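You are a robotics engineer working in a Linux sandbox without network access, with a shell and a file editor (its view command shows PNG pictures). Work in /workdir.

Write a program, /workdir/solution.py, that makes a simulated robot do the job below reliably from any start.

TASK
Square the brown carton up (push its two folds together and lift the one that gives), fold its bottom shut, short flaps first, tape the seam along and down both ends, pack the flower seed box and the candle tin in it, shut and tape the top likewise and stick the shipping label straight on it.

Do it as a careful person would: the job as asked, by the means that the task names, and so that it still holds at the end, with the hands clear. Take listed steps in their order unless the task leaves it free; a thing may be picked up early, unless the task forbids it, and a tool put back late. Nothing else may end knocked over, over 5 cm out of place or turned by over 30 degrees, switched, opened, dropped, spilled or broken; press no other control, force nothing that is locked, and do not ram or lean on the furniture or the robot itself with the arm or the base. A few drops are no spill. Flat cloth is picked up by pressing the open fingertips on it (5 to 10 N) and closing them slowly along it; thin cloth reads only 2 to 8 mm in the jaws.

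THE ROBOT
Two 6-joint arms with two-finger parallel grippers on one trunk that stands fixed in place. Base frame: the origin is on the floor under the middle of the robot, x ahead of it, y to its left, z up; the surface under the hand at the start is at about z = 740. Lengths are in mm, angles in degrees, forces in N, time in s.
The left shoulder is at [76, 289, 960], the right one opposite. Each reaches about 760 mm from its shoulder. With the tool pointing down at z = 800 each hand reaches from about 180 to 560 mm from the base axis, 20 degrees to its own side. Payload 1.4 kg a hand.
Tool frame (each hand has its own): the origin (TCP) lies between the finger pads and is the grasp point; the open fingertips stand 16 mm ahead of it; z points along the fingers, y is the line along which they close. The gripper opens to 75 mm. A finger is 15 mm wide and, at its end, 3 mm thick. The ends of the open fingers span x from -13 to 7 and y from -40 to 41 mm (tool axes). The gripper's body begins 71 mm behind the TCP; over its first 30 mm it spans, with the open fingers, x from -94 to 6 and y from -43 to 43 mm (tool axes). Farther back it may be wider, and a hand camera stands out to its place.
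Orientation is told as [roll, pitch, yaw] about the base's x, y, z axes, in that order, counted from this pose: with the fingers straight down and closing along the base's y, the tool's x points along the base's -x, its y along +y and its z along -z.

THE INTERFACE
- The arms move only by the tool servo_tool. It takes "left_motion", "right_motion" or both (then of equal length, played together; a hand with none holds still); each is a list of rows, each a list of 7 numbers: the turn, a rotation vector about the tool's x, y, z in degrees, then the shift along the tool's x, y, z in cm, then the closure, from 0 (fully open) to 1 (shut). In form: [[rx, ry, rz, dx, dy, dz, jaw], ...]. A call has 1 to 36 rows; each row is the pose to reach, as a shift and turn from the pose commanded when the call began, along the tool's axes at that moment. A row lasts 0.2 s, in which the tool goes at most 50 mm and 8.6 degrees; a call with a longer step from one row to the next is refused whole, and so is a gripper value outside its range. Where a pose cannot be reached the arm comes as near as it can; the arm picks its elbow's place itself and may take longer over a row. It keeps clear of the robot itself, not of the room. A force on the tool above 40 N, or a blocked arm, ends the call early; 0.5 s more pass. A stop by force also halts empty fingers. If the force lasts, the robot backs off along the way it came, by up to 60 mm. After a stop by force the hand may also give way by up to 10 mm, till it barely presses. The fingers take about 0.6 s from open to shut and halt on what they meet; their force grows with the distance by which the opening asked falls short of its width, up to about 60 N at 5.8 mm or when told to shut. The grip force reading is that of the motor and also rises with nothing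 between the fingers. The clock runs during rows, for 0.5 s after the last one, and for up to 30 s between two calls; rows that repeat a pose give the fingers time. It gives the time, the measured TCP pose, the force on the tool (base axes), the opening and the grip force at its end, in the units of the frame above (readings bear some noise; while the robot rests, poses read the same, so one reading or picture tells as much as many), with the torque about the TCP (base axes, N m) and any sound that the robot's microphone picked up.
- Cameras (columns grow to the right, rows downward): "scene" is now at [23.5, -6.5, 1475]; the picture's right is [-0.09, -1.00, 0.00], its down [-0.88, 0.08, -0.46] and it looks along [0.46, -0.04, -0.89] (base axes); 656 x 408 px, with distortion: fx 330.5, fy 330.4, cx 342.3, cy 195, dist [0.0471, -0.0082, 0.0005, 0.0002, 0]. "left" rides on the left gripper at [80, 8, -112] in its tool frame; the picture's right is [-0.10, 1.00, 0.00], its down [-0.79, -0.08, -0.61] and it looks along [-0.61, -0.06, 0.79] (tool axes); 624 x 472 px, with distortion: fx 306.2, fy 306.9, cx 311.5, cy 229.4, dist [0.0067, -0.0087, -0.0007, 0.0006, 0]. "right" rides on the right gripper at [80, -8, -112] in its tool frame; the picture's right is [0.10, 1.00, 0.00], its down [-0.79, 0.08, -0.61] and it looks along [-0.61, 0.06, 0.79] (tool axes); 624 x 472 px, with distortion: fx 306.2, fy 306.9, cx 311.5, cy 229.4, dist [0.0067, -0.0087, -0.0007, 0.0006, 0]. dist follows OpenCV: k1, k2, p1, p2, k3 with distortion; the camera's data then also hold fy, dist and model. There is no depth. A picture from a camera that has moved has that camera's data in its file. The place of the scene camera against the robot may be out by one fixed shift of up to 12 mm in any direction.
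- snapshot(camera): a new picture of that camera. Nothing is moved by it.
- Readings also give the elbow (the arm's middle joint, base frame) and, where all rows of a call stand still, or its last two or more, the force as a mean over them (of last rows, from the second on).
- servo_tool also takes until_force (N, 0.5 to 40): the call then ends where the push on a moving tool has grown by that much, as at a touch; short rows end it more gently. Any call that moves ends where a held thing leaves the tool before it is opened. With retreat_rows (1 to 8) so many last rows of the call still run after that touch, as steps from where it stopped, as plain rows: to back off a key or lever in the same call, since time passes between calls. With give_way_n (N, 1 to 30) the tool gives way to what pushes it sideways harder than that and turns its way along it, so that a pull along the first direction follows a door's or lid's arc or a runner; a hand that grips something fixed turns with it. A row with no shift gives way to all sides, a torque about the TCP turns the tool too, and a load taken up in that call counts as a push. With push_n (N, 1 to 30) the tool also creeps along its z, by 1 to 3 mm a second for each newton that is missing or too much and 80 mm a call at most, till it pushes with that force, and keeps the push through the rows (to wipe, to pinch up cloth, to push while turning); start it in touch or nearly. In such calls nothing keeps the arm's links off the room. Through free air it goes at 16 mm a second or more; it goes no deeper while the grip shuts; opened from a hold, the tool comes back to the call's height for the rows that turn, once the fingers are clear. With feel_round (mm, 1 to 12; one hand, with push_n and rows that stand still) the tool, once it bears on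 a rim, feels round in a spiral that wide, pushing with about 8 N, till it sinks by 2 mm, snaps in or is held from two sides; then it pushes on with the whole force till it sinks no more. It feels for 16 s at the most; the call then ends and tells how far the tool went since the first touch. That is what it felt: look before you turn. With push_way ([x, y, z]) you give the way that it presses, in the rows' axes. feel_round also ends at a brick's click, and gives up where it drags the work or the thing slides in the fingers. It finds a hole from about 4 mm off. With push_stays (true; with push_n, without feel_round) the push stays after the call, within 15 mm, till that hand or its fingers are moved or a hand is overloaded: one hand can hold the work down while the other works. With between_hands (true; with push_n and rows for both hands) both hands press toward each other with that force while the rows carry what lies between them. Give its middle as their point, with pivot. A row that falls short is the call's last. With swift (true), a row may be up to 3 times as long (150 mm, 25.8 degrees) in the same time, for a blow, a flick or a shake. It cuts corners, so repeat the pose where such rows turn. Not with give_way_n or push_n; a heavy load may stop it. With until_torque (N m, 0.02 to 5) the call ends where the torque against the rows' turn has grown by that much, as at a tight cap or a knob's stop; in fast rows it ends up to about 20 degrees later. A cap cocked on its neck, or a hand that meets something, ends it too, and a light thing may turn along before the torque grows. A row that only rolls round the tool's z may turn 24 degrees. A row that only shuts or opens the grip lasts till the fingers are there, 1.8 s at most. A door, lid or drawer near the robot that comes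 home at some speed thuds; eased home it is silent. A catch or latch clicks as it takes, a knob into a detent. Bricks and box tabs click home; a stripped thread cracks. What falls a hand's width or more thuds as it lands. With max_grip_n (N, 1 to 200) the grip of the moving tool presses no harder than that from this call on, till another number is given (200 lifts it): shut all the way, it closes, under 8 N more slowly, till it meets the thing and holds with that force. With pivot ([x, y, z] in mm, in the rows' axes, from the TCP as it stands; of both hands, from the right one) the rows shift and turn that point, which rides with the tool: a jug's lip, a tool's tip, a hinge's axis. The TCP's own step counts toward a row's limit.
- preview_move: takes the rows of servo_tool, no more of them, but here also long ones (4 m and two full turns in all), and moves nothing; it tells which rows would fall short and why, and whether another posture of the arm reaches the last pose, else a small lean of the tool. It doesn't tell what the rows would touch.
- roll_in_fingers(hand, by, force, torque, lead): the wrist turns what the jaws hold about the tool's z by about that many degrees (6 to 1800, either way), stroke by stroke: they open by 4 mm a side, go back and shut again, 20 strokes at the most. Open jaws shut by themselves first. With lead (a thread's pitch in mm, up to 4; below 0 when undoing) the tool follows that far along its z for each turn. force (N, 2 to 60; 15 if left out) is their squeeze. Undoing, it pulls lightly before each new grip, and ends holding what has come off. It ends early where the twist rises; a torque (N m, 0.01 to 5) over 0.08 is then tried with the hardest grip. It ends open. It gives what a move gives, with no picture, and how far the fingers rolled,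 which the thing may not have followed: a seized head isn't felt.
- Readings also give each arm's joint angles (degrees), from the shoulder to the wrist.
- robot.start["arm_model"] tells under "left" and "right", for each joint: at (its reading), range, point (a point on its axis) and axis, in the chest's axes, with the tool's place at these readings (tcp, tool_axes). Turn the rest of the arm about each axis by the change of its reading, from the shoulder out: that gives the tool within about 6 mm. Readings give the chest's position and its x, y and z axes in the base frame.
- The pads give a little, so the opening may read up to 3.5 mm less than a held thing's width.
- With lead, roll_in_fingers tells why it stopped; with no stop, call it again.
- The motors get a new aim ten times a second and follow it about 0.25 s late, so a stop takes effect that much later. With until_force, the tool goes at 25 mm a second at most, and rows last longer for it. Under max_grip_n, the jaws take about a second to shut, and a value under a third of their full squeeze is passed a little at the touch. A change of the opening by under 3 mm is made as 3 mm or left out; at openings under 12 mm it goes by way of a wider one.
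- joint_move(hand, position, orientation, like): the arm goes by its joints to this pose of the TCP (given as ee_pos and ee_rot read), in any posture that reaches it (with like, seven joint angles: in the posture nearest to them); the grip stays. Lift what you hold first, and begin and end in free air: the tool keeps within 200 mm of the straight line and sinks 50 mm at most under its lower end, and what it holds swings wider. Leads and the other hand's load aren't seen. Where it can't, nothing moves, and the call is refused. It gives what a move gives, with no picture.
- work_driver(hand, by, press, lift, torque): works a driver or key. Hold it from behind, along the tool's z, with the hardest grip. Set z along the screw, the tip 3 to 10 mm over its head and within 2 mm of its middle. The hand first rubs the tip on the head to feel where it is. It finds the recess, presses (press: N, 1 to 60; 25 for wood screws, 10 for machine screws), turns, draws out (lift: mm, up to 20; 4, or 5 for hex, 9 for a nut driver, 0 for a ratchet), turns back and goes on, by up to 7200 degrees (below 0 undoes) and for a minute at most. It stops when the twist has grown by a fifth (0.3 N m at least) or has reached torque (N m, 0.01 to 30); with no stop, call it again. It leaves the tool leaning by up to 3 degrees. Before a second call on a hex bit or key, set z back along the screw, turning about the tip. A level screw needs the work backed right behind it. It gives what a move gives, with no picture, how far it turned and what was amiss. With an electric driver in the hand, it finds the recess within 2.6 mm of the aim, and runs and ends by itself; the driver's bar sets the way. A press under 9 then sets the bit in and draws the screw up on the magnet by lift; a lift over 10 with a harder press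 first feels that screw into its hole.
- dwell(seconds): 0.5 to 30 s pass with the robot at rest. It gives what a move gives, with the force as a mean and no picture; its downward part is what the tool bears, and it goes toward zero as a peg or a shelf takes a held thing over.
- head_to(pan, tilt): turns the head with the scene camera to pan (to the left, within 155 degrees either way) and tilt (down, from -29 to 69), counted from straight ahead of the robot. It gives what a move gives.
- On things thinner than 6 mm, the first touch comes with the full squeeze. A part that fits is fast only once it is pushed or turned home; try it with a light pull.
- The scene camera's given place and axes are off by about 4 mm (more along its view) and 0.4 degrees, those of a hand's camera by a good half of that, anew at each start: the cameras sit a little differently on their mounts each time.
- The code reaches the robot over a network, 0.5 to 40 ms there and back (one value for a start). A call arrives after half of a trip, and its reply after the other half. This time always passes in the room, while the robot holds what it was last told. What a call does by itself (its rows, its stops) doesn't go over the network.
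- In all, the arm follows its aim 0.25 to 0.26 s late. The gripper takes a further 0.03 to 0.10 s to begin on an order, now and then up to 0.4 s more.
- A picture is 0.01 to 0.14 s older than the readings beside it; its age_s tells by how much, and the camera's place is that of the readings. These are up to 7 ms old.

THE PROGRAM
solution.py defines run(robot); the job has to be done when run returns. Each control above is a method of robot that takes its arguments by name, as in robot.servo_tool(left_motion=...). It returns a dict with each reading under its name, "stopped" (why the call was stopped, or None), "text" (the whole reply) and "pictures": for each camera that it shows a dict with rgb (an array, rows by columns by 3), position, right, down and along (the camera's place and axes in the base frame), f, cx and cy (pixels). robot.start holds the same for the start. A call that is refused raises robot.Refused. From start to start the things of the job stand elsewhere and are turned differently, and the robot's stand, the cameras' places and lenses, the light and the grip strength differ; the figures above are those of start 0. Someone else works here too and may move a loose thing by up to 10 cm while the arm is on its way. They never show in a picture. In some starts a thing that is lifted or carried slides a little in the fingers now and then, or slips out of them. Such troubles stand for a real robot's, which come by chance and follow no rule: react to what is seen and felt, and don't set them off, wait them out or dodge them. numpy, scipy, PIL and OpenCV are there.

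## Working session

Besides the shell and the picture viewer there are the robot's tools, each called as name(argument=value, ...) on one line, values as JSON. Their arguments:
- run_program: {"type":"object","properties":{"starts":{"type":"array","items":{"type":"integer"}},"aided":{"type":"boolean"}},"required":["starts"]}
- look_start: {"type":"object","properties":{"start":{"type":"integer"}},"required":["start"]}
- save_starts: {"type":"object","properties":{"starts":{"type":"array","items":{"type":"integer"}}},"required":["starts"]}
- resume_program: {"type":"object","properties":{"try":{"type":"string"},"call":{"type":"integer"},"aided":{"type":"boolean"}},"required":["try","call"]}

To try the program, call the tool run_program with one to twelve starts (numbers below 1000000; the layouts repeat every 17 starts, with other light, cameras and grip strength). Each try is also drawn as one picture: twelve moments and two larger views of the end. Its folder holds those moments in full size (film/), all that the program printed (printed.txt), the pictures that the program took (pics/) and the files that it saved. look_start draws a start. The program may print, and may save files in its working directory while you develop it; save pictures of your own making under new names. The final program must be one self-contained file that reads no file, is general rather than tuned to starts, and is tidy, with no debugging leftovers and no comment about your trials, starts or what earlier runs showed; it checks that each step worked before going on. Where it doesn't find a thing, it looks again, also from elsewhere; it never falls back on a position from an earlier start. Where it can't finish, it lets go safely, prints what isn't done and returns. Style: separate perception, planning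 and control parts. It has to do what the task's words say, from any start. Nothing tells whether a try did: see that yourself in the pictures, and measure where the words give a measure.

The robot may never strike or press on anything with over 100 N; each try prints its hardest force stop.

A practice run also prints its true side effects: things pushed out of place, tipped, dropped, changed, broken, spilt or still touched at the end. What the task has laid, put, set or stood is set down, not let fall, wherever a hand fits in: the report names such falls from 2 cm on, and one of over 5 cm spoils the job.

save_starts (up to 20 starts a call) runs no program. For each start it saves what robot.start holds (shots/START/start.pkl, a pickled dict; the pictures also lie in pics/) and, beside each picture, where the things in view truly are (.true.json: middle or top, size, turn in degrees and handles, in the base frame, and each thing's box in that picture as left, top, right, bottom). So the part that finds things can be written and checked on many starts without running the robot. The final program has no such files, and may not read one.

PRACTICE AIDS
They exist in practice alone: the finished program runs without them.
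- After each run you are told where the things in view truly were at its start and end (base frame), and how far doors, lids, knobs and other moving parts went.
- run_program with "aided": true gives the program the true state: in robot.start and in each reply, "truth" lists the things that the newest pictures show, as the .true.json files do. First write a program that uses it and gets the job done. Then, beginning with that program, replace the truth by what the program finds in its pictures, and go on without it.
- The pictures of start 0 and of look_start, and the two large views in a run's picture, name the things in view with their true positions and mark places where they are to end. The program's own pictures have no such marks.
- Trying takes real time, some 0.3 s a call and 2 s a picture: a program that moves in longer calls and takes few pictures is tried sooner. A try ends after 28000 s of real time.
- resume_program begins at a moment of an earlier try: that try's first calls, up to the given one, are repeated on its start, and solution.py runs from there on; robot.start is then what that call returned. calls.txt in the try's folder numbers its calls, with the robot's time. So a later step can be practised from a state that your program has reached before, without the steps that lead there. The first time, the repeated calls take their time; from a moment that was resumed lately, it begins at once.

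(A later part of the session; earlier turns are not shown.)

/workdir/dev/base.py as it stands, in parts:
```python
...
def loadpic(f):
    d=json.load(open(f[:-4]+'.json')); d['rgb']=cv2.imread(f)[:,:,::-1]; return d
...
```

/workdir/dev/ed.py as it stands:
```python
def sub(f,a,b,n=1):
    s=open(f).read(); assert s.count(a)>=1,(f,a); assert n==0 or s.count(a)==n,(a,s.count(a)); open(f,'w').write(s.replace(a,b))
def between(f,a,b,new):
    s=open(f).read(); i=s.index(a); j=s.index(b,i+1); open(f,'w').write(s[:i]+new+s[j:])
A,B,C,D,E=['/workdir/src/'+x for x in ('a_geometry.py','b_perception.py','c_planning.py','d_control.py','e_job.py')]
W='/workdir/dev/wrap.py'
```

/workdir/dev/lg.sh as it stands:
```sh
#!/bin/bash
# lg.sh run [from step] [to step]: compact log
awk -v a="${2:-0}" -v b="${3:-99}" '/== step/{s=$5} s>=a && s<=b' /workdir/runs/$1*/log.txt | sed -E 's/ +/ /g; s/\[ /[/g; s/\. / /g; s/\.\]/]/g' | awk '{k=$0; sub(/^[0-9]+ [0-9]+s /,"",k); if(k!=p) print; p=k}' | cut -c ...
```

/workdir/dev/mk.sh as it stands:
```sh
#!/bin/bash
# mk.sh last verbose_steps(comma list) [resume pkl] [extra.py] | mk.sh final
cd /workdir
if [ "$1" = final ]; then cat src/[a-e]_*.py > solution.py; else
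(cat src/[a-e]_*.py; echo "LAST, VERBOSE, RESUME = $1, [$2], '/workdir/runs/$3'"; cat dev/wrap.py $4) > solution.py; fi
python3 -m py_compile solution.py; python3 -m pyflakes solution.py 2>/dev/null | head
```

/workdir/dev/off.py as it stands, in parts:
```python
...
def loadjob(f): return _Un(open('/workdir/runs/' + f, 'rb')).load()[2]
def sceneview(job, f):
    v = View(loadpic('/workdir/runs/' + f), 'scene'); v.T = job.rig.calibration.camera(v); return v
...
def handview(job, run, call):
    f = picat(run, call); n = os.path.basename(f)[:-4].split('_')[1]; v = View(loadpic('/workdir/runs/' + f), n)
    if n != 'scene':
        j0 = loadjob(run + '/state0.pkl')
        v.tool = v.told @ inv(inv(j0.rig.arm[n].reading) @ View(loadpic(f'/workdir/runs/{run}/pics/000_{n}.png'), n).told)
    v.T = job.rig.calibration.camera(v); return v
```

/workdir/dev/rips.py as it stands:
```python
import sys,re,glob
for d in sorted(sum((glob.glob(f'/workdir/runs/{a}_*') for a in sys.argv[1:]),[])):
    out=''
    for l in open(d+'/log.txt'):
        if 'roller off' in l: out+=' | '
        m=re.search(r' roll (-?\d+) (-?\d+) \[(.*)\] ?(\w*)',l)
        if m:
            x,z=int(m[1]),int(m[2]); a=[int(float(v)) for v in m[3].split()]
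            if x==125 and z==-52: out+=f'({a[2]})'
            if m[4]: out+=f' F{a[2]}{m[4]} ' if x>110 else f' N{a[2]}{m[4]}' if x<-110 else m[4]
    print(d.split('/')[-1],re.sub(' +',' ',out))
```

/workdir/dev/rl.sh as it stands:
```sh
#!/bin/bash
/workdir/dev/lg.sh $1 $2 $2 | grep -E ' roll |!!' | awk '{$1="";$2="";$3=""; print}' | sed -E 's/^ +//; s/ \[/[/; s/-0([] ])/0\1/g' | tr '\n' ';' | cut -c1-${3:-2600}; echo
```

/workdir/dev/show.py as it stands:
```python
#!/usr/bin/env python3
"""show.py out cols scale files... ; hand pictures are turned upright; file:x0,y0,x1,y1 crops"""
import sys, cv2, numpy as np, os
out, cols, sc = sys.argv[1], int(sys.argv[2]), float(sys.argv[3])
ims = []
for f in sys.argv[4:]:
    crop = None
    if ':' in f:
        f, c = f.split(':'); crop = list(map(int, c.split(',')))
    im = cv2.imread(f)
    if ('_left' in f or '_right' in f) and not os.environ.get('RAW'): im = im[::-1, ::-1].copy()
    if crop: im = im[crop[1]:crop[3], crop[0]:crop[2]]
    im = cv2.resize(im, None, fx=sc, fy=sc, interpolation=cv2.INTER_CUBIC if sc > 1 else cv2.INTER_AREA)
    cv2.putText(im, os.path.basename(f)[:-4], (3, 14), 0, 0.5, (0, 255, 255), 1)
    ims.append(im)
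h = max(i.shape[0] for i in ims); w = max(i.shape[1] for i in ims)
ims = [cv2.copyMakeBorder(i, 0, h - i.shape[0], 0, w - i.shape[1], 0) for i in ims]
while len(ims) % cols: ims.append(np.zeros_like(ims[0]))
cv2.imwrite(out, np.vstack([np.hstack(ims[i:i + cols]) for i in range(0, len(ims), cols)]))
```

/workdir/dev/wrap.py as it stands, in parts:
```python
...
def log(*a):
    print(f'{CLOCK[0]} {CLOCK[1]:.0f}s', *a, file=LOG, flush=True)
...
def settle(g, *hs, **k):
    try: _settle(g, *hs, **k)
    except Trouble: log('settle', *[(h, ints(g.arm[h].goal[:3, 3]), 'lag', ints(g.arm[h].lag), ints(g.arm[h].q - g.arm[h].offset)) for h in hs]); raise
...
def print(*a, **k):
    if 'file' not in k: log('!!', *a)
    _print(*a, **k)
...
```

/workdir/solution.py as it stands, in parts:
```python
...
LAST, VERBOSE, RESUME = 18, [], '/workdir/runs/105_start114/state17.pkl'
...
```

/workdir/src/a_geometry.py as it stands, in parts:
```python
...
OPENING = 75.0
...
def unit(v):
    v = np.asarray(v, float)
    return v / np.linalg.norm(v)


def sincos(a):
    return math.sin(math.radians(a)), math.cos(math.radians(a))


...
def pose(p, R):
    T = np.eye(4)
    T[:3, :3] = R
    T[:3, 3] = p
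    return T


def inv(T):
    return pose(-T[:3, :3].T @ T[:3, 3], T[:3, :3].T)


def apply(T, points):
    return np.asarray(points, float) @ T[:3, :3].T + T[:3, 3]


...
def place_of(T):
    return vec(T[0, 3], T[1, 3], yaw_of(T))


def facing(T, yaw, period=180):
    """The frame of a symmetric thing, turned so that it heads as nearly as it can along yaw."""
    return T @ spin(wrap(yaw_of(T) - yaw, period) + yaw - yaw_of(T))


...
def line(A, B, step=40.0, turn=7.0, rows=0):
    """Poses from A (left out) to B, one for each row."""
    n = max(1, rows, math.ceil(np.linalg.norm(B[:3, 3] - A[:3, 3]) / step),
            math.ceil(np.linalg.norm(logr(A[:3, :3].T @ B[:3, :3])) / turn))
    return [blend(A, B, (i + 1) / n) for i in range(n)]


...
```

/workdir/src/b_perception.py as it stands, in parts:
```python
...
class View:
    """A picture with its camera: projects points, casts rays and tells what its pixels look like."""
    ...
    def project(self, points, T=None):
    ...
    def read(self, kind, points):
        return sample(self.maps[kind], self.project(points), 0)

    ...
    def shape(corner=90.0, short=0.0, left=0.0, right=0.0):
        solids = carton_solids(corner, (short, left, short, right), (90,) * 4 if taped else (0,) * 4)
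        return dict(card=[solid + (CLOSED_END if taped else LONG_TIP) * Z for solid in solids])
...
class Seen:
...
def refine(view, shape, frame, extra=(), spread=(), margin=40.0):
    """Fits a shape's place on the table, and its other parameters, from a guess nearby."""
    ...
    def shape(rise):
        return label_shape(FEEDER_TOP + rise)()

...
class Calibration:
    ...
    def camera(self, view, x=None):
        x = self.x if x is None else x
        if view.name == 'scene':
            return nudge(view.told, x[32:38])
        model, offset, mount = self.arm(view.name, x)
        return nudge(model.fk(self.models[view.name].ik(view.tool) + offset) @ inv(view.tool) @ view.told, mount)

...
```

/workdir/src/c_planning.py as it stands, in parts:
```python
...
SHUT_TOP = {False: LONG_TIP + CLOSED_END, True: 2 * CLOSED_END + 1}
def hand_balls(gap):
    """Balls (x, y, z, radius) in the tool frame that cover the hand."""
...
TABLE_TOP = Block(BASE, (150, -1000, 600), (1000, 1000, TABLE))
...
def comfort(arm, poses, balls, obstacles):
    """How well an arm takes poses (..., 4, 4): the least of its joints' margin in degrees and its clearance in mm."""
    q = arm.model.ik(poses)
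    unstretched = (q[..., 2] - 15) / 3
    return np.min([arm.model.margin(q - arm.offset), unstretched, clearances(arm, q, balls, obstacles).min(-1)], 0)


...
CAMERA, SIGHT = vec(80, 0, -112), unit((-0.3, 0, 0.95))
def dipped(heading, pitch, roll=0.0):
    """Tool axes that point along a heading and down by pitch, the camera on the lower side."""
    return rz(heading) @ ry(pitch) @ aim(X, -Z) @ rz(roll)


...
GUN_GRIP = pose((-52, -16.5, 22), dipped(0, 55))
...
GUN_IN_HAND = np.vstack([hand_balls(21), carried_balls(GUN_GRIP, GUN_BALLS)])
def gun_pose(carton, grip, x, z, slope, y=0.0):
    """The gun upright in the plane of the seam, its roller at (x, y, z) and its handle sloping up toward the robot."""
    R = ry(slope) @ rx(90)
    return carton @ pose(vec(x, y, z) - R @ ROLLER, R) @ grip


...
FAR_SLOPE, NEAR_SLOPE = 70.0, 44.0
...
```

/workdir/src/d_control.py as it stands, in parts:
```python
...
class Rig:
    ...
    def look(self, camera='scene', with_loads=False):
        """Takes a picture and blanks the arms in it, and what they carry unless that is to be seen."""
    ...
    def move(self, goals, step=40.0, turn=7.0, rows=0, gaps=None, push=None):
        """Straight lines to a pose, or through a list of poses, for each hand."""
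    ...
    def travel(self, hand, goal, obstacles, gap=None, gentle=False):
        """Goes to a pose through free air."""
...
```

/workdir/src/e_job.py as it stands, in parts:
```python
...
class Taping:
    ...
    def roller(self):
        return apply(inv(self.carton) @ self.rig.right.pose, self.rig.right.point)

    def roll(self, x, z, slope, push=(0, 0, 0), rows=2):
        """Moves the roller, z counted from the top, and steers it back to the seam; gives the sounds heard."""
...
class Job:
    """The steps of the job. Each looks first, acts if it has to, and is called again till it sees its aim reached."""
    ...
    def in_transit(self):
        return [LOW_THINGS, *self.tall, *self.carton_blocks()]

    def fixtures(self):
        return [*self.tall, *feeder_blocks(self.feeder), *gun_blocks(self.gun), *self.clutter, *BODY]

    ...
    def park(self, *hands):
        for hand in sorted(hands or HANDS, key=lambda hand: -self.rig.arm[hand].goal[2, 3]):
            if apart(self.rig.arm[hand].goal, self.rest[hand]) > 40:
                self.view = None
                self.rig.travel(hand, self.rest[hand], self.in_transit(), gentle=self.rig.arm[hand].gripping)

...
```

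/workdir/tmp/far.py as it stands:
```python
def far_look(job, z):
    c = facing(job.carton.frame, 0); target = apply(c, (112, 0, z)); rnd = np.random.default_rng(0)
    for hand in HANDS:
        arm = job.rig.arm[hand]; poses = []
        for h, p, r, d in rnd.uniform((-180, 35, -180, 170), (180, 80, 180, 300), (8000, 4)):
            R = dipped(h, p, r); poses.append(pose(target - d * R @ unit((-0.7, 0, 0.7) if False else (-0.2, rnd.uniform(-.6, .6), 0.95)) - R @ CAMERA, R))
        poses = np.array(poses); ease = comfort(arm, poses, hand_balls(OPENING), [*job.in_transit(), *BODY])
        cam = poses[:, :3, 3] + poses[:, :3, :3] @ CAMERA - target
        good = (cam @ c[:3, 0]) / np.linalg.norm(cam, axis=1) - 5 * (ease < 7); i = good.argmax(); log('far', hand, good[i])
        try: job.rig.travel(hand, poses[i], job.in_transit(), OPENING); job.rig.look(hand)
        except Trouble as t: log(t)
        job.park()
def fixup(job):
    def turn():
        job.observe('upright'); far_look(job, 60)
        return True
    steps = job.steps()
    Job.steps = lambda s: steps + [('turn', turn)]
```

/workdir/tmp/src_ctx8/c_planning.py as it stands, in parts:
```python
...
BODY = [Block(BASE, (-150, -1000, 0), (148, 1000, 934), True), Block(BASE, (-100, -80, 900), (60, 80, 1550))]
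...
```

resume_program(try="105_start114", call=1192)

```text
start 114: the program ran to its end; ended at 1235 s after 17 calls; force stops 0; side effects: none; picture: runs/109_start114/film.png
truly, at the start (base frame, mm): brown carton middle [445.0, -132.0, 742.0], turned -78.0 degrees; flower seed box middle [276.0, 130.0, 760.0], turned 114.0 degrees; brown carton inside top [402.0, -142.0, 818.0], turned -78.0 degrees; candle tin middle [300.0, 231.0, 761.0], turned -129.0 degrees; shipping label middle [593.0, 71.0, 815.0], turned -86.0 degrees; brown carton left bottom flap middle [355.0, -116.0, 748.0], turned to 0.0 degrees (shut 90.0, open 0.0); brown carton front bottom flap middle [359.0, -151.0, 742.0], turned to 0.0 degrees (shut 90.0, open 0.0); brown carton left wall middle [438.0, -98.0, 748.0], turned to 2.0 degrees (shut 90.0, open 0.0); spare tape roll middle [385.0, 355.0, 764.0], turned -90.0 degrees; brown carton back bottom flap middle [391.0, -298.0, 751.0], turned to 0.0 degrees (shut 90.0, open 0.0); brown carton left top flap middle [521.0, -80.0, 748.0], turned to 0.0 degrees (shut 90.0, open 0.0); brown carton front top flap middle [532.0, -113.0, 742.0], turned to 0.0 degrees (shut 90.0, open 0.0); brown carton back wall middle [477.0, -279.0, 751.0], turned to 178.0 degrees (shut 90.0, open 0.0); label feeder middle [619.0, 72.0, 777.0], turned -86.0 degrees; spare printer roll middle [605.0, 325.0, 780.0], turned -90.0 degrees; brown carton back top flap middle [564.0, -260.0, 751.0], turned to 0.0 degrees (shut 90.0, open 0.0)
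truly, at the end (base frame, mm): brown carton middle [451.0, -187.0, 792.0], turned -166.0 degrees; shipping label middle [427.0, -82.0, 845.0], turned -77.0 degrees; spare tape roll middle [385.0, 355.0, 764.0], turned -90.0 degrees; green tape gun middle [481.0, -534.0, 769.0], turned 14.0 degrees; spare tape roll middle [465.0, -755.0, 764.0], turned -90.0 degrees; brown carton back wall middle [409.0, -39.0, 792.0], turned to 92.6 degrees (shut 90.0, open 0.0); brown carton right wall middle [321.0, -139.0, 792.0], turned to 87.4 degrees (shut 90.0, open 0.0); spare printer roll middle [605.0, 325.0, 780.0], turned -90.0 degrees; brown carton right top flap middle [358.0, -129.0, 839.0], turned to 90.0 degrees (shut 90.0, open 0.0)
truly, parts that move: brown carton left bottom flap turns from 90 (shut) to 0 (open) degrees: 0 at the start, 0 to 89.7 on the way, 89.7 at the end; brown carton front bottom flap turns from 90 (shut) to 0 (open) degrees: 0 at the start, 0 to 0 on the way, 0 at the end; brown carton left wall turns from 90 (shut) to 0 (open) degrees: 2 at the start, 2 to 87.4 on the way, 87.4 at the end; brown carton back bottom flap turns from 90 (shut) to 0 (open) degrees: 0 at the start, 0 to 90 on the way, 90 at the end; brown carton left top flap turns from 90 (shut) to 0 (open) degrees: 0 at the start, 0 to 90.5 on the way, 90.5 at the end; brown carton front top flap turns from 90 (shut) to 0 (open) degrees: 0 at the start, 0 to 90.2 on the way, 90.2 at the end; brown carton back wall turns from 90 (shut) to 0 (open) degrees: 178 at the start, 92.6 to 178 on the way, 92.6 at the end; brown carton back top flap turns from 90 (shut) to 0 (open) degrees: 0 at the start, 0 to 90.3 on the way, 90.3 at the end
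[17:1192] end [1209, 1235.1]
```

```bash
cd /workdir && grep far runs/109_start114/log.txt; ls runs/109_start114/pics/*.png; RAW=1 python3 dev/show.py tmp/f.png 2 1 $(ls runs/109_start114/pics/*_left.png | tail -1) $(ls runs/109_start114/pics/*_right.png | tail -1)
```

```text
1193 1199s far left 0.5175841899825981
1199 1214s far right 0.2643246010516914
runs/109_start114/pics/1249_scene.png
runs/109_start114/pics/1250_scene.png
runs/109_start114/pics/1254_left.png
runs/109_start114/pics/1262_right.png
```

View /workdir/tmp/f.png

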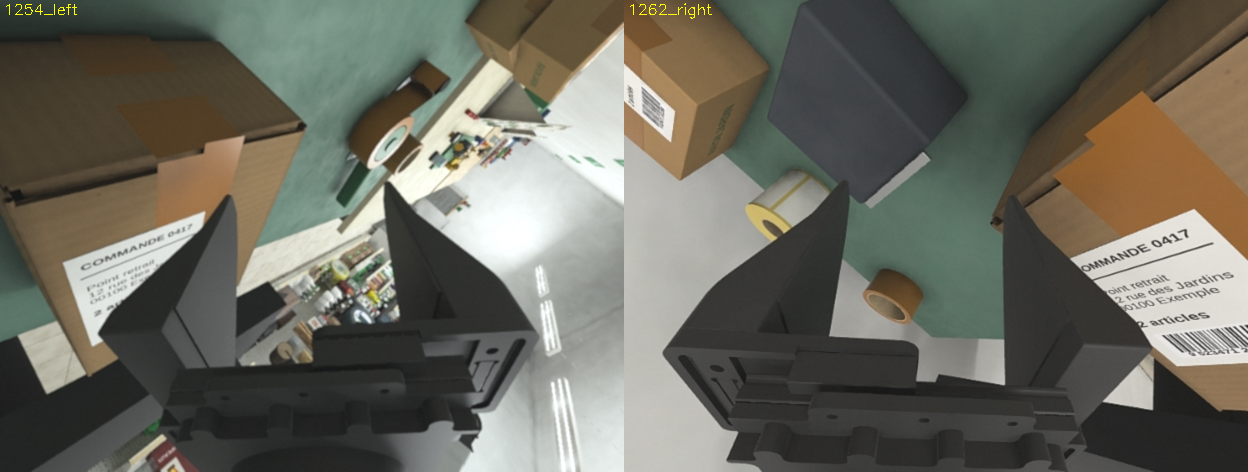

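```bash
cd /workdir && cat > dev/wall.py <<'E'
def rectify(v, frame, x, top, ys=(-95,95), zs=None):
    zs = zs or (top+12, top-118)
    Yg,Zg=np.meshgrid(np.arange(*ys,1/3),np.arange(*zs,-1/3))
    px=v.project(apply(frame,np.stack([x+0*Yg,Yg,Zg],-1))).astype(np.float32)
    im=cv2.remap(v.rgb,px[...,0],px[...,1],cv2.INTER_CUBIC); im=np.clip(im*1.8,0,255).astype(np.uint8)
    for d in range(0,111,10):
        r=int((12+d)*3); cv2.line(im,(60,r),(110,r),(255,255,0),1); cv2.putText(im,str(d),(115,r+4),0,.4,(255,255,0))
    return im
E
python3 - <<'E'
exec(open('/workdir/dev/off.py').read()); exec(open('dev/wall.py').read())
job=loadjob('109_start114/state18.pkl'); j0=loadjob('105_start114/state0.pkl')
v=View(loadpic('runs/109_start114/pics/1254_left.png'),'left')
v.tool=v.told@inv(inv(j0.rig.left.reading)@View(loadpic('runs/105_start114/pics/000_left.png'),'left').told); v.T=job.rig.calibration.camera(v)
c=facing(job.carton.frame,0)
s=sceneview(job,'109_start114/pics/1250_scene.png')
cv2.imwrite('tmp/f.png',np.hstack([rectify(v,c,113,105),rectify(s,c,-113,105)])[...,::-1])
E
dev/rl.sh 105_start114 15 330; dev/rl.sh 105_start114 10 330; grep -n "FAR_SLOPE\|NEAR_SLOPE =" src/c_planning.py; sed -n '/^def plan_slide/,/^class Item/p' src/c_planning.py
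```

```text
122 -52[136 -3 -55];125 -52[128 1 -54];125 -42[125 1 -46];125 -32[124 0 -39];125 -22[124 0 -28] r;125 -12[124 0 -22];127 -10[128 -1 -13];127 16[126 1 14];102 16[104 0 11];102 9[108 3 10];102 9[105 0 9] r;90 9[90 1 8] r;78 9[78 1 8];66 9[67 1 8] r;58 9[58 0 8] r;46 9[45 -1 8];34 9[33 0 8] r;22 9[22 0 7] r;10 9[8 0 7];-2 9[-5 0 7]

122 -52[133 2 -44];125 -52[127 2 -43];125 -42[125 0 -37];125 -32[123 -1 -28] r;125 -22[123 -1 -20];125 -12[123 -1 -7];127 -10[128 1 -2];127 16[129 0 23];102 16[103 1 20];102 9[103 -1 12];102 9[99 -4 8] r;90 9[86 -1 8];78 9[71 1 8] r;66 9[59 1 7];58 9[51 0 7] r;46 9[37 0 7] r;34 9[25 0 7];22 9[12 -1 6] r;10 9[1 0 6] r;-2 9[-10 0 

441:FAR_SLOPE, NEAR_SLOPE = 70.0, 44.0
445:    return np.interp(x, (-76, -56, 56, 112), (NEAR_SLOPE + 3, NEAR_SLOPE + 5, FAR_SLOPE - 4, FAR_SLOPE))
450:    right = [(142, -50, FAR_SLOPE), (127, 16, FAR_SLOPE), (56, 9, top_slope(56)), (-56, 9, top_slope(-56)), (-133, 16, NEAR_SLOPE),
def plan_slide(arms, start, goal, top, obstacles):
    """The hand that best slides the carton from one frame to another, and its pose on the carton's top."""
    plans = []
    for hand, heading, pitch in product(HANDS, (20, 35), (65, 56, 47)):
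        hold = straddle_pose(BASE, (0, -SIDE[hand] * heading, pitch), 0, 0, top + 2)
        poses = np.array([shift(0, 0, z) @ frame @ hold for frame in (start, goal) for z in (0, 75)])
        plans.append((min(comfort(arms[hand], poses, hand_balls(OPENING), obstacles).min(), 20) + 0.1 * (pitch - heading), hand, hold))
    return max(plans, key=lambda plan: plan[0])[1:]


FIRST_HOLD, SECOND_HOLD = (-32, -35, 46), (58, -65, 40)
FAR_SLOPE, NEAR_SLOPE = 70.0, 44.0


def top_slope(x):
    return np.interp(x, (-76, -56, 56, 112), (NEAR_SLOPE + 3, NEAR_SLOPE + 5, FAR_SLOPE - 4, FAR_SLOPE))


def taping_key_poses(carton, upright):
    top = SHUT_TOP[upright]
    right = [(142, -50, FAR_SLOPE), (127, 16, FAR_SLOPE), (56, 9, top_slope(56)), (-56, 9, top_slope(-56)), (-133, 16, NEAR_SLOPE),
             (-133, -17, NEAR_SLOPE), (-123, -60, NEAR_SLOPE), (-140, -55, NEAR_SLOPE + 8)]
    return dict(right=[gun_pose(carton, GUN_GRIP, x, top + z, slope) for x, z, slope in right],
                left=[straddle_pose(carton, hold, 0, 0, top + z) for hold, z in ((FIRST_HOLD, 70), (FIRST_HOLD, 0), (SECOND_HOLD, 0))])


def reach_in(frame, u, v, z, lean, roll):
    """A hand from above that closes along the frame's y; it leans toward -x, and then toward -y."""
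    return frame @ pose((u, v, z), rx(roll) @ ry(-lean) @ aim(-Z, -X))


class Item:
```

View /workdir/tmp/f.png

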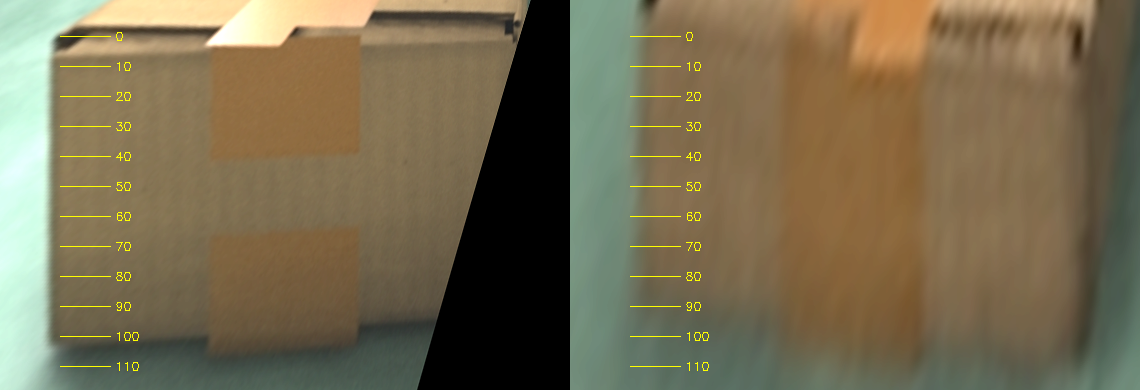

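```bash
cd /workdir; sed -n '/^def gun_shape/,/^def label_shape/p' src/b_perception.py; sed -n '/^class Places/,$p' src/c_planning.py; python3 - <<'E'
exec(open('/workdir/dev/off.py').read())
run='105_start114'; job=loadjob(run+'/state15.pkl')
ims=[]
for l in open(f'runs/{run}/log.txt'):
    if 'approach right tape gun' in l: call=int(l.split()[0])
for c in (call,call+6):
    v=handview(job,run,c); g=refine(v,gun_shape,job.gun,margin=60).frame
    for z in (4,) if c>call else (4,54):
        Xg,Yg=np.meshgrid(np.arange(-30,190,.5),np.arange(80,-90,-.5))
        px=v.project(apply(g,np.stack([Xg,Yg,z+0*Xg],-1))).astype(np.float32); im=cv2.remap(v.rgb,px[...,0],px[...,1],cv2.INTER_CUBIC)
        P=lambda x,y:(int((x+30)*2),int((80-y)*2))
        for s,col in ((70,(255,0,0)),(80,(0,0,255))):
            si,co=sincos(s)
            for d in (0,20,40,52,60,72): cv2.circle(im,P(141-10*co-si*d,-51-10*si+co*d),2,col,-1)
        ims.append(im)
cv2.imwrite('tmp/f.png',np.hstack(ims)[...,::-1])
for d in sorted(glob.glob('runs/10[35]_*/state15.pkl')):
    job=loadjob(d[5:]); out=[]
    for place,up in ((job.places.bottom_along,False),(job.places.top_along,True)):
        out.append(np.array([min(comfort(job.rig.right,gun_pose(place,GUN_GRIP,x,SHUT_TOP[up]+z,s),GUN_IN_HAND,[TABLE_TOP,*job.fixtures()]) for x in (142,122)) for z,s in ((-50,70),(-68,70),(-68,76),(-68,82))]).round())
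    print(d[5:17],place_of(job.places.bottom_along),place_of(job.places.top_along),*out)
E
```

```text
def gun_shape():
    """The tape gun on its side, x from the handle to the roller."""
    handle, roll = corners((-153, -27, 16), (-25, -6, 42)), cylinder(39, 8, 54.5, 5, 53)
    return dict(thing=[handle, roll, cylinder(*ROLLER[:2], 12, 2, 54)], card=[roll],
                green=[handle, cylinder(39, 8, 33, 53, 54)])


def label_shape(height):
class Places:
    """Where the carton is to be for each piece of work."""

    def __init__(self, arms, table, obstacles, items):
        def choose(preferred, yaws, footprint, *key_poses, nearer=60):
            return choose_place(arms, table, obstacles, vec(*preferred), nearer, yaws, footprint, key_poses)

        def folding(yaw, short, upright):
            fold = Folding(spin(yaw), short, upright)
            return [(hand, [spin(-yaw) @ T for T in fold.key_poses(hand)], hand_balls(30)) for hand in HANDS]

        def taping(upright):
            poses = taping_key_poses(BASE, upright)
            return [('left', poses['left'], hand_balls(OPENING)), ('right', poses['right'], GUN_IN_HAND)]

        carton = patch((-115, -80), (115, 80))
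        lifting = [lift_pose(BASE, 280, 0), arc_pose(BASE, 90, 143), arc_pose(BASE, 137, 143)]
        self.flat = choose((405, -115, -90), range(-20, 21, 5), np.vstack([patch((-112, -127), (262, 127)), patch((-150, -20), (295, 20))]),
                           ('right', lifting, hand_balls(7)), ('left', [stop_pose(BASE, -150, 3, (40, 15, -10))], hand_balls(0)), nearer=10)
        self.bottom_across = choose((400, -125, -90), (0,), carton, *folding(-90, True, False))
        self.bottom_along = choose((410, -130, 0), (0,), carton, *folding(0, False, False), *taping(False),
                                   *[(hand, [pads(BASE, *p)[hand] for p in TUMBLE], hand_balls(OPENING)) for hand in HANDS])
        self.top_across = choose((385, -70, -90), (-8, 0, 8), carton, *folding(-90, True, True),
                                 ('left', [reach_in(BASE, *p) for item in items for p in item.way], hand_balls(50)))
        self.top_along = choose((420, -110, 0), range(0, 21, 4), carton, *folding(0, False, True), *taping(True))
        self.busy_to = max(self.flat[1, 3] + 250, self.top_across[1, 3] + 185)


103_start82/ [ 430. -130.    0.] [ 430. -110.   12.] [16. 17. 10. -6.] [ 13.  14.   3. -11.]
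103_start84/ [ 420. -140.    0.] [ 420. -120.   12.] [17. 19. 12. -6.] [  6.  -3. -13. -10.]
103_start88/ [ 420. -160.    0.] [ 460. -180.    0.] [17. 19. 13. -8.] [15. 16.  9. -5.]
103_start90/ [ 430. -130.    0.] [ 450. -160.    4.] [16. 18. 11. -5.] [13.  8.  5. -8.]
103_start91/ [ 430. -130.    0.] [ 430. -110.   12.] [15. 17. 10. -7.] [ 12.  14.   1. -12.]
103_start92/ [ 430. -130.    0.] [ 440. -110.   12.] [18. 19. 14.  3.] [14. 15.  7. -6.]
103_start95/ [ 430. -130.    0.] [ 430. -110.   12.] [15. 17. 10. -8.] [ 12.  13.  -1. -13.]
103_start98/ [ 430. -140.    0.] [ 450. -150.    4.] [16. 17. 10. -6.] [  9.   1. -10.  -6.]
105_start100 [ 430. -130.    0.] [ 430. -110.   12.] [16. 17. 10. -5.] [ 13.  14.   4. -10.]
105_start103 [ 430. -130.    0.] [ 430. -110.   12.] [15. 16.  9. -8.] [ 12.  13.  -1. -13.]
105_start104 [ 430. -130.    0.] [ 440. -120.   12.] [19. 20. 15.  7.] [15. 16.  9. -4.]
105_start106 [ 430. -130.    0.] [ 430. -110.   12.] [16. 17. 11. -4.] [13. 14.  5. -8.]
105_start110 [ 430. -130.    0.] [ 430. -110.   12.] [16. 18. 11. -4.] [14. 15.  6. -8.]
105_start111 [ 430. -130.    0.] [ 440. -110.   12.] [18. 19. 13.  2.] [14. 15.  5. -8.]
105_start113 [ 430. -130.    0.] [ 440. -120.    8.] [15. 16.  9. -9.] [ 13.  14.   2. -11.]
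105_start114 [ 430. -130.    0.] [ 430. -110.   12.] [16. 17. 11. -6.] [ 13.  14.   4. -10.]
```

View /workdir/tmp/f.png

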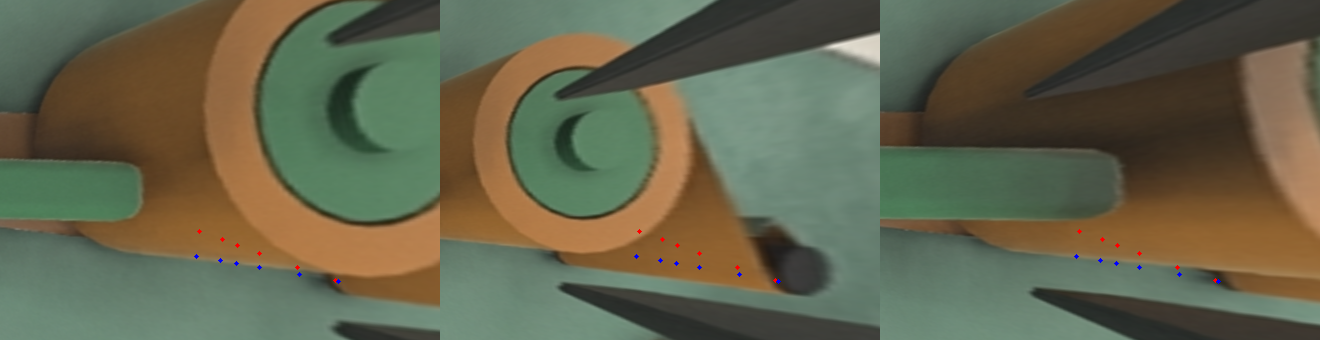

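```bash
cd /workdir && python3 - <<'E'
exec(open('dev/ed.py').read())
between(E,"            self.rig.move(dict(right=gun_pose(self.carton, self.grip, 142 + self.bias[0]","            if 'rip' in heard + self.roll(127, -10","""            self.rig.move(dict(right=gun_pose(self.carton, self.grip, 142 + self.bias[0], self.top - 50, FAR_SLOPE)), 15)
            self.rig.settle('right')
            self.roll(131, -62, FAR_SLOPE + 2)
            self.roll(122, -63, FAR_SLOPE + 2, rows=3)
            self.bias[2] = np.clip(self.top - 63 - self.roller()[2], -8, 4)
            heard = self.roll(125, -63, FAR_SLOPE + 2, (-force, 0, 0), 4)
            for z in (-57, -51, -45, -38, -30, -22, -12):
                heard += self.roll(125, z, FAR_SLOPE - z / 32, (-force, 0, 0))
            self.bias[[0, 2]] = np.clip(self.roller()[0] - 122.5, -20, 12), 0
""")
E
sed -n '/def far_wall/,/does not stick/p' src/e_job.py
cat > tmp/far.py <<'E'
def far_look(job, z):
    c = facing(job.carton.frame, 0); target = apply(c, (112, 0, z)); rnd = np.random.default_rng(0)
    for hand in ('left',):
        arm = job.rig.arm[hand]; poses = []
        for h, p, r, d in rnd.uniform((-180, 25, -180, 170), (180, 80, 180, 300), (8000, 4)):
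            R = dipped(h, p, r); poses.append(pose(target - d * R @ unit((-0.2, rnd.uniform(-.6, .6), 0.95)) - R @ CAMERA, R))
        poses = np.array(poses); ease = comfort(arm, poses, hand_balls(OPENING), [*job.in_transit(), *BODY])
        cam = poses[:, :3, 3] + poses[:, :3, :3] @ CAMERA - target
        good = (cam @ c[:3, 0]) / np.linalg.norm(cam, axis=1) - 5 * (ease < 9); i = good.argmax(); log('far', hand, good[i])
        try:
            job.rig.travel(hand, poses[i], job.in_transit(), OPENING); v = job.rig.look(hand)
            cv2.imwrite(f'far{z}.png', rectify(v, c, 113, z + 45)[..., ::-1])
        except Trouble as t: log(t)
        job.park()
_tape_end = Job.tape_end
def tape_end(job, upright):
    r = _tape_end(job, upright)
    if r and (upright or LAST == 11): far_look(job, 60 if upright else 134)
    return r
Job.tape_end = tape_end
E
cat dev/wall.py >> tmp/far.py; dev/mk.sh 16 "" 105_start114/state10.pkl tmp/far.py
```

```text
    def far_wall(self):
        """Presses the tape's end on the far wall and rolls up; again and harder if no tape is heard to come off."""
        for force in (4.5, 6, 7.5):
            self.rig.move(dict(right=gun_pose(self.carton, self.grip, 142 + self.bias[0], self.top - 50, FAR_SLOPE)), 15)
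            self.rig.settle('right')
            self.roll(131, -62, FAR_SLOPE + 2)
            self.roll(122, -63, FAR_SLOPE + 2, rows=3)
            self.bias[2] = np.clip(self.top - 63 - self.roller()[2], -8, 4)
            heard = self.roll(125, -63, FAR_SLOPE + 2, (-force, 0, 0), 4)
            for z in (-57, -51, -45, -38, -30, -22, -12):
                heard += self.roll(125, z, FAR_SLOPE - z / 32, (-force, 0, 0))
            self.bias[[0, 2]] = np.clip(self.roller()[0] - 122.5, -20, 12), 0
            if 'rip' in heard + self.roll(127, -10, FAR_SLOPE, rows=4):
                self.roll(127, 16, FAR_SLOPE)
                return
        raise Trouble('the tape does not stick to the far wall')
```

resume_program(try="105_start114", call=433)

```text
start 114: the program ran to its end; ended at 1138 s after 697 calls; force stops 0; side effects: none; picture: runs/110_start114/film.png
truly, at the start (base frame, mm): brown carton middle [445.0, -132.0, 742.0], turned -78.0 degrees; flower seed box middle [276.0, 130.0, 760.0], turned 114.0 degrees; brown carton inside top [402.0, -142.0, 818.0], turned -78.0 degrees; candle tin middle [300.0, 231.0, 761.0], turned -129.0 degrees; shipping label middle [593.0, 71.0, 815.0], turned -86.0 degrees; brown carton left bottom flap middle [355.0, -116.0, 748.0], turned to 0.0 degrees (shut 90.0, open 0.0); brown carton front bottom flap middle [359.0, -151.0, 742.0], turned to 0.0 degrees (shut 90.0, open 0.0); brown carton left wall middle [438.0, -98.0, 748.0], turned to 2.0 degrees (shut 90.0, open 0.0); spare tape roll middle [385.0, 355.0, 764.0], turned -90.0 degrees; brown carton back bottom flap middle [391.0, -298.0, 751.0], turned to 0.0 degrees (shut 90.0, open 0.0); brown carton left top flap middle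 [521.0, -80.0, 748.0], turned to 0.0 degrees (shut 90.0, open 0.0); brown carton front top flap middle [532.0, -113.0, 742.0], turned to 0.0 degrees (shut 90.0, open 0.0); brown carton back wall middle [477.0, -279.0, 751.0], turned to 178.0 degrees (shut 90.0, open 0.0); label feeder middle [619.0, 72.0, 777.0], turned -86.0 degrees; spare printer roll middle [605.0, 325.0, 780.0], turned -90.0 degrees; brown carton back top flap middle [564.0, -260.0, 751.0], turned to 0.0 degrees (shut 90.0, open 0.0)
truly, at the end (base frame, mm): brown carton middle [450.0, -184.0, 792.0], turned -166.0 degrees; candle tin middle [411.0, -96.0, 766.0], turned 18.0 degrees; shipping label middle [593.0, 71.0, 815.0], turned -86.0 degrees; spare tape roll middle [385.0, 355.0, 764.0], turned -90.0 degrees; green tape gun middle [479.0, -534.0, 769.0], turned 14.0 degrees; spare tape roll middle [465.0, -755.0, 764.0], turned -90.0 degrees; brown carton back wall middle [407.0, -37.0, 792.0], turned to 92.6 degrees (shut 90.0, open 0.0); spare printer roll middle [605.0, 325.0, 780.0], turned -90.0 degrees; brown carton right wall middle [320.0, -138.0, 792.0], turned to 87.4 degrees (shut 90.0, open 0.0); brown carton right top flap middle [357.0, -127.0, 839.0], turned to 90.1 degrees (shut 90.0, open 0.0)
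truly, parts that move: brown carton left bottom flap turns from 90 (shut) to 0 (open) degrees: 0 at the start, 0 to 144.4 on the way, 89.7 at the end; brown carton front bottom flap turns from 90 (shut) to 0 (open) degrees: 0 at the start, -1 to 90.3 on the way, 90 at the end; brown carton left wall turns from 90 (shut) to 0 (open) degrees: 2 at the start, 2 to 135 on the way, 87.4 at the end; brown carton back bottom flap turns from 90 (shut) to 0 (open) degrees: 0 at the start, -9.5 to 90.3 on the way, 90 at the end; brown carton left top flap turns from 90 (shut) to 0 (open) degrees: 0 at the start, 0 to 149.5 on the way, 90.8 at the end; brown carton front top flap turns from 90 (shut) to 0 (open) degrees: 0 at the start, -1.4 to 90.4 on the way, 90.3 at the end; brown carton back wall turns from 90 (shut) to 0 (open) degrees: 178 at the start, 45 to 178 on the way, 92.6 at the end; brown carton back top flap turns from 90 (shut) to 0 (open) degrees: 0 at the start, -1.9 to 90.3 on the way, 90.3 at the end
[10:433] [11:617] [12:687] [13:735] trouble: the candle tin has been moved
[14:787] [15:945] end [1130, 1138.2]
```

```bash
cd /workdir && sed -i 's/x==125 and z==-52/x==125 and z in (-52,-63)/' dev/rips.py; dev/rl.sh 110_start114 10 380; dev/rl.sh 110_start114 15 380; python3 dev/rips.py 110
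```

```text
131 -62[133 0 -64];122 -63[135 2 -64];125 -63[127 1 -60];125 -57[127 -1 -55];125 -51[126 -1 -51];125 -45[125 0 -47];125 -38[123 0 -42];125 -30[122 0 -34] r;125 -22[122 -1 -25];125 -12[122 -1 -15] r;127 -10[127 1 -13];127 16[124 -1 15];102 16[100 1 10];102 9[102 1 10];102 9[99 -2 8] r;90 9[86 1 8] r;78 9[72 0 8] r;66 9[62 1 8];58 9[55 1 7] r;46 9[39 1 8];34 9[26 2 7] r;22 9[15 1

131 -62[132 1 -60];122 -63[135 -2 -63];125 -63[127 1 -62];125 -57[127 0 -61];125 -51[126 0 -58];125 -45[125 0 -52];125 -38[124 0 -43] r;125 -30[124 0 -36];125 -22[124 -1 -28];125 -12[124 0 -17] r;127 -10[130 -1 -10];127 16[126 0 16];102 16[102 2 13];102 9[104 2 11];102 9[100 -1 9] r;90 9[88 1 8] r;78 9[75 0 9] r;66 9[64 0 8];58 9[55 -1 8] r;46 9[41 0 8];34 9[29 2 8] r;22 9[18 0

110_start114  | (-60) F-34r F-15r rrrrrrrrrrrr N-29r N-45r N-62s | (-62) F-43r F-17r rrrrrrrrrrrr N-18r N-34r N-44r N-60sr
```

View /workdir/runs/110_start114/far60.png

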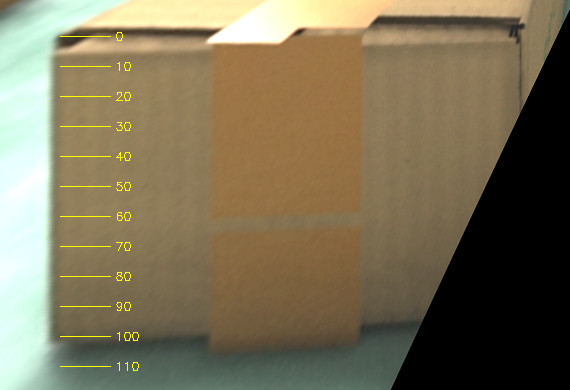

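```bash
cd /workdir && python3 - <<'E'
exec(open('/workdir/dev/off.py').read()); exec(open('dev/wall.py').read())
ims=[]
for run in ('105_start114','105_start110','103_start82'):
    job=loadjob(run+'/state11.pkl')
    call=[int(l.split()[0]) for l in open(f'runs/{run}/log.txt') if '== step 11' in l][0]
    v=handview(job,run,call); ims.append(rectify(v,facing(job.carton.frame,0),-113,179,(-80,80)))
    call=[int(l.split()[0]) for l in open(f'runs/{run}/log.txt') if 'tape length -1' in l][0]
    v=handview(job,run,call); p=v.project(apply(job.carton.frame,(0,0,130))).astype(int); ims.append(cv2.resize(v.rgb[max(p[1]-85,0):p[1]+45,p[0]-80:p[0]+80],ims[-1].shape[1::-1],interpolation=cv2.INTER_CUBIC))
cv2.imwrite('tmp/f.png',cv2.resize(np.vstack([np.hstack(ims[::2]),np.hstack(ims[1::2])])[...,::-1],None,fx=.8,fy=.8))
E
```

```text
(no output)
```

View /workdir/tmp/f.png

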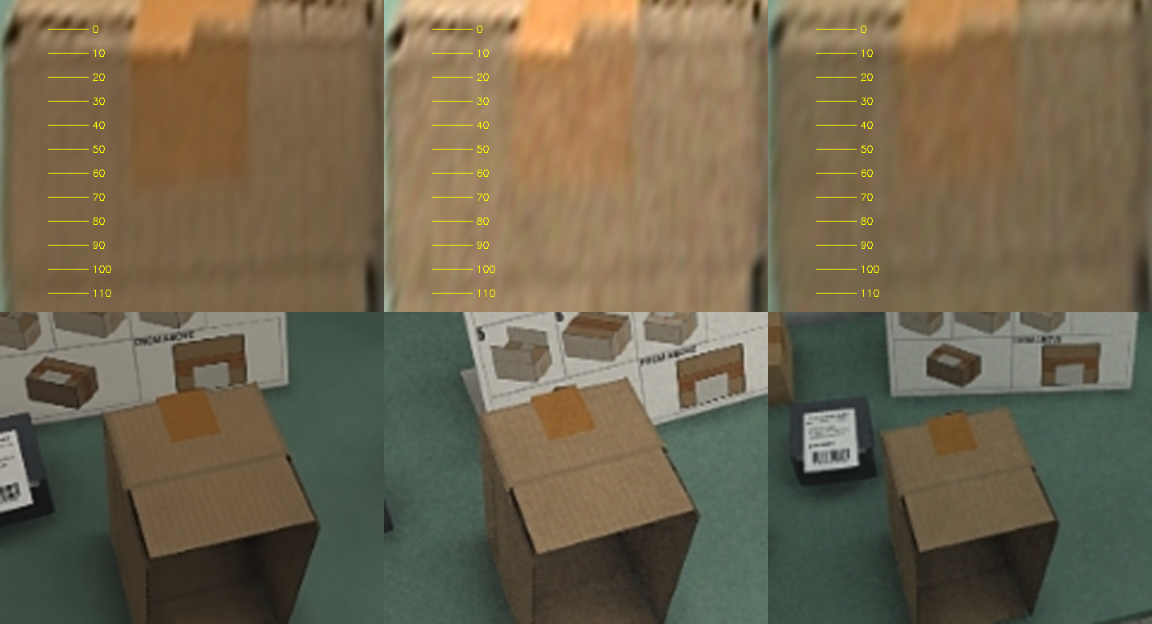

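```bash
cd /workdir && python3 - <<'E'
exec(open('dev/ed.py').read())
between(E,"            self.roll(131, -62, FAR_SLOPE + 2)","            self.bias[[0, 2]]","""            self.roll(133, -66, FAR_SLOPE + 3)
            self.roll(123, -69, FAR_SLOPE + 3, rows=3)
            self.bias[2] = np.clip(self.top - 69 - self.roller()[2], -8, 4)
            heard = self.roll(125, -69, FAR_SLOPE + 3, (-force, 0, 0), 4)
            for z in (-64, -58, -50, -41, -32, -22, -12):
                heard += self.roll(125, z, FAR_SLOPE - z / 23, (-force, 0, 0))
""")
E
dev/mk.sh 11 "" 105_start114/state10.pkl tmp/far.py
```

```text
(no output)
```

resume_program(try="105_start114", call=433)

```text
start 114: the program ran to its end; ended at 670 s after 184 calls; force stops 0; side effects: none; picture: runs/111_start114/film.png
truly, at the start (base frame, mm): brown carton middle [445.0, -132.0, 742.0], turned -78.0 degrees; flower seed box middle [276.0, 130.0, 760.0], turned 114.0 degrees; brown carton inside top [402.0, -142.0, 818.0], turned -78.0 degrees; candle tin middle [300.0, 231.0, 761.0], turned -129.0 degrees; shipping label middle [593.0, 71.0, 815.0], turned -86.0 degrees; brown carton left bottom flap middle [355.0, -116.0, 748.0], turned to 0.0 degrees (shut 90.0, open 0.0); brown carton front bottom flap middle [359.0, -151.0, 742.0], turned to 0.0 degrees (shut 90.0, open 0.0); brown carton left wall middle [438.0, -98.0, 748.0], turned to 2.0 degrees (shut 90.0, open 0.0); spare tape roll middle [385.0, 355.0, 764.0], turned -90.0 degrees; brown carton back bottom flap middle [391.0, -298.0, 751.0], turned to 0.0 degrees (shut 90.0, open 0.0); brown carton left top flap middle [521.0, -80.0, 748.0], turned to 0.0 degrees (shut 90.0, open 0.0); brown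 carton front top flap middle [532.0, -113.0, 742.0], turned to 0.0 degrees (shut 90.0, open 0.0); brown carton back wall middle [477.0, -279.0, 751.0], turned to 178.0 degrees (shut 90.0, open 0.0); label feeder middle [619.0, 72.0, 777.0], turned -86.0 degrees; spare printer roll middle [605.0, 325.0, 780.0], turned -90.0 degrees; brown carton back top flap middle [564.0, -260.0, 751.0], turned to 0.0 degrees (shut 90.0, open 0.0)
truly, at the end (base frame, mm): brown carton middle [436.0, -53.0, 866.0], turned 180.0 degrees; flower seed box middle [403.0, 240.0, 760.0], turned -179.0 degrees; brown carton inside top [435.0, -130.0, 911.0], turned 180.0 degrees; candle tin middle [300.0, 231.0, 761.0], turned -129.0 degrees; shipping label middle [593.0, 71.0, 815.0], turned -86.0 degrees; spare tape roll middle [385.0, 355.0, 764.0], turned -90.0 degrees; green tape gun middle [482.0, -538.0, 769.0], turned 16.0 degrees; brown carton back wall middle [429.0, -207.0, 866.0], turned to 92.6 degrees (shut 90.0, open 0.0); spare tape roll middle [465.0, -755.0, 764.0], turned -90.0 degrees; brown carton back bottom flap middle [429.0, -168.0, 917.0], turned to 90.3 degrees (shut 90.0, open 0.0); brown carton right bottom flap middle [358.0, -131.0, 913.0], turned to 90.0 degrees (shut 90.0, open 0.0); brown carton right wall middle [320.0, -130.0, 866.0], turned to 87.4 degrees (shut 90.0, open 0.0); spare printer roll middle [605.0, 325.0, 780.0], turned -90.0 degrees
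truly, parts that move: brown carton left bottom flap turns from 90 (shut) to 0 (open) degrees: 0 at the start, 0 to 90 on the way, 90 at the end; brown carton front bottom flap turns from 90 (shut) to 0 (open) degrees: 0 at the start, 0 to 90.3 on the way, 90.3 at the end; brown carton left wall turns from 90 (shut) to 0 (open) degrees: 2 at the start, 2 to 87.4 on the way, 87.4 at the end; brown carton back bottom flap turns from 90 (shut) to 0 (open) degrees: 0 at the start, 0 to 90.3 on the way, 90.3 at the end; brown carton left top flap turns from 90 (shut) to 0 (open) degrees: 0 at the start, 0 to 1.2 on the way, 1.2 at the end; brown carton front top flap turns from 90 (shut) to 0 (open) degrees: 0 at the start, 0 to 1.3 on the way, 0.7 at the end; brown carton back wall turns from 90 (shut) to 0 (open) degrees: 178 at the start, 92.6 to 178 on the way, 92.6 at the end; brown carton back top flap turns from 90 (shut) to 0 (open) degrees: 0 at the start, 0 to 2.3 on the way, 1.9 at the end
[10:433] end [617, 670.2]
```

```bash
cd /workdir && sed -i 's/(-52,-63)/(-52,-63,-69)/' dev/rips.py; dev/rl.sh 111_start114 10 380; python3 dev/rips.py 111
```

```text
133 -66[134 1 -57];123 -69[133 0 -64];125 -69[127 3 -68];125 -64[126 0 -62];125 -58[126 0 -62];125 -50[125 -1 -56];125 -41[123 -2 -44];125 -32[122 -2 -39];125 -22[121 -1 -28] r;125 -12[122 0 -18] r;127 -10[128 0 -6];127 16[126 -1 19];102 16[101 1 18];102 9[101 -1 12];102 9[102 1 10] r;90 9[86 0 10] r;78 9[70 0 10] r;66 9[59 -1 10];58 9[52 0 10] r;46 9[36 2 10] r;34 9[26 1 10];2

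111_start114  | (-68) F-28r F-18r rrrrrrrrrrrr N-10r N-23r N-46r N-52s
```

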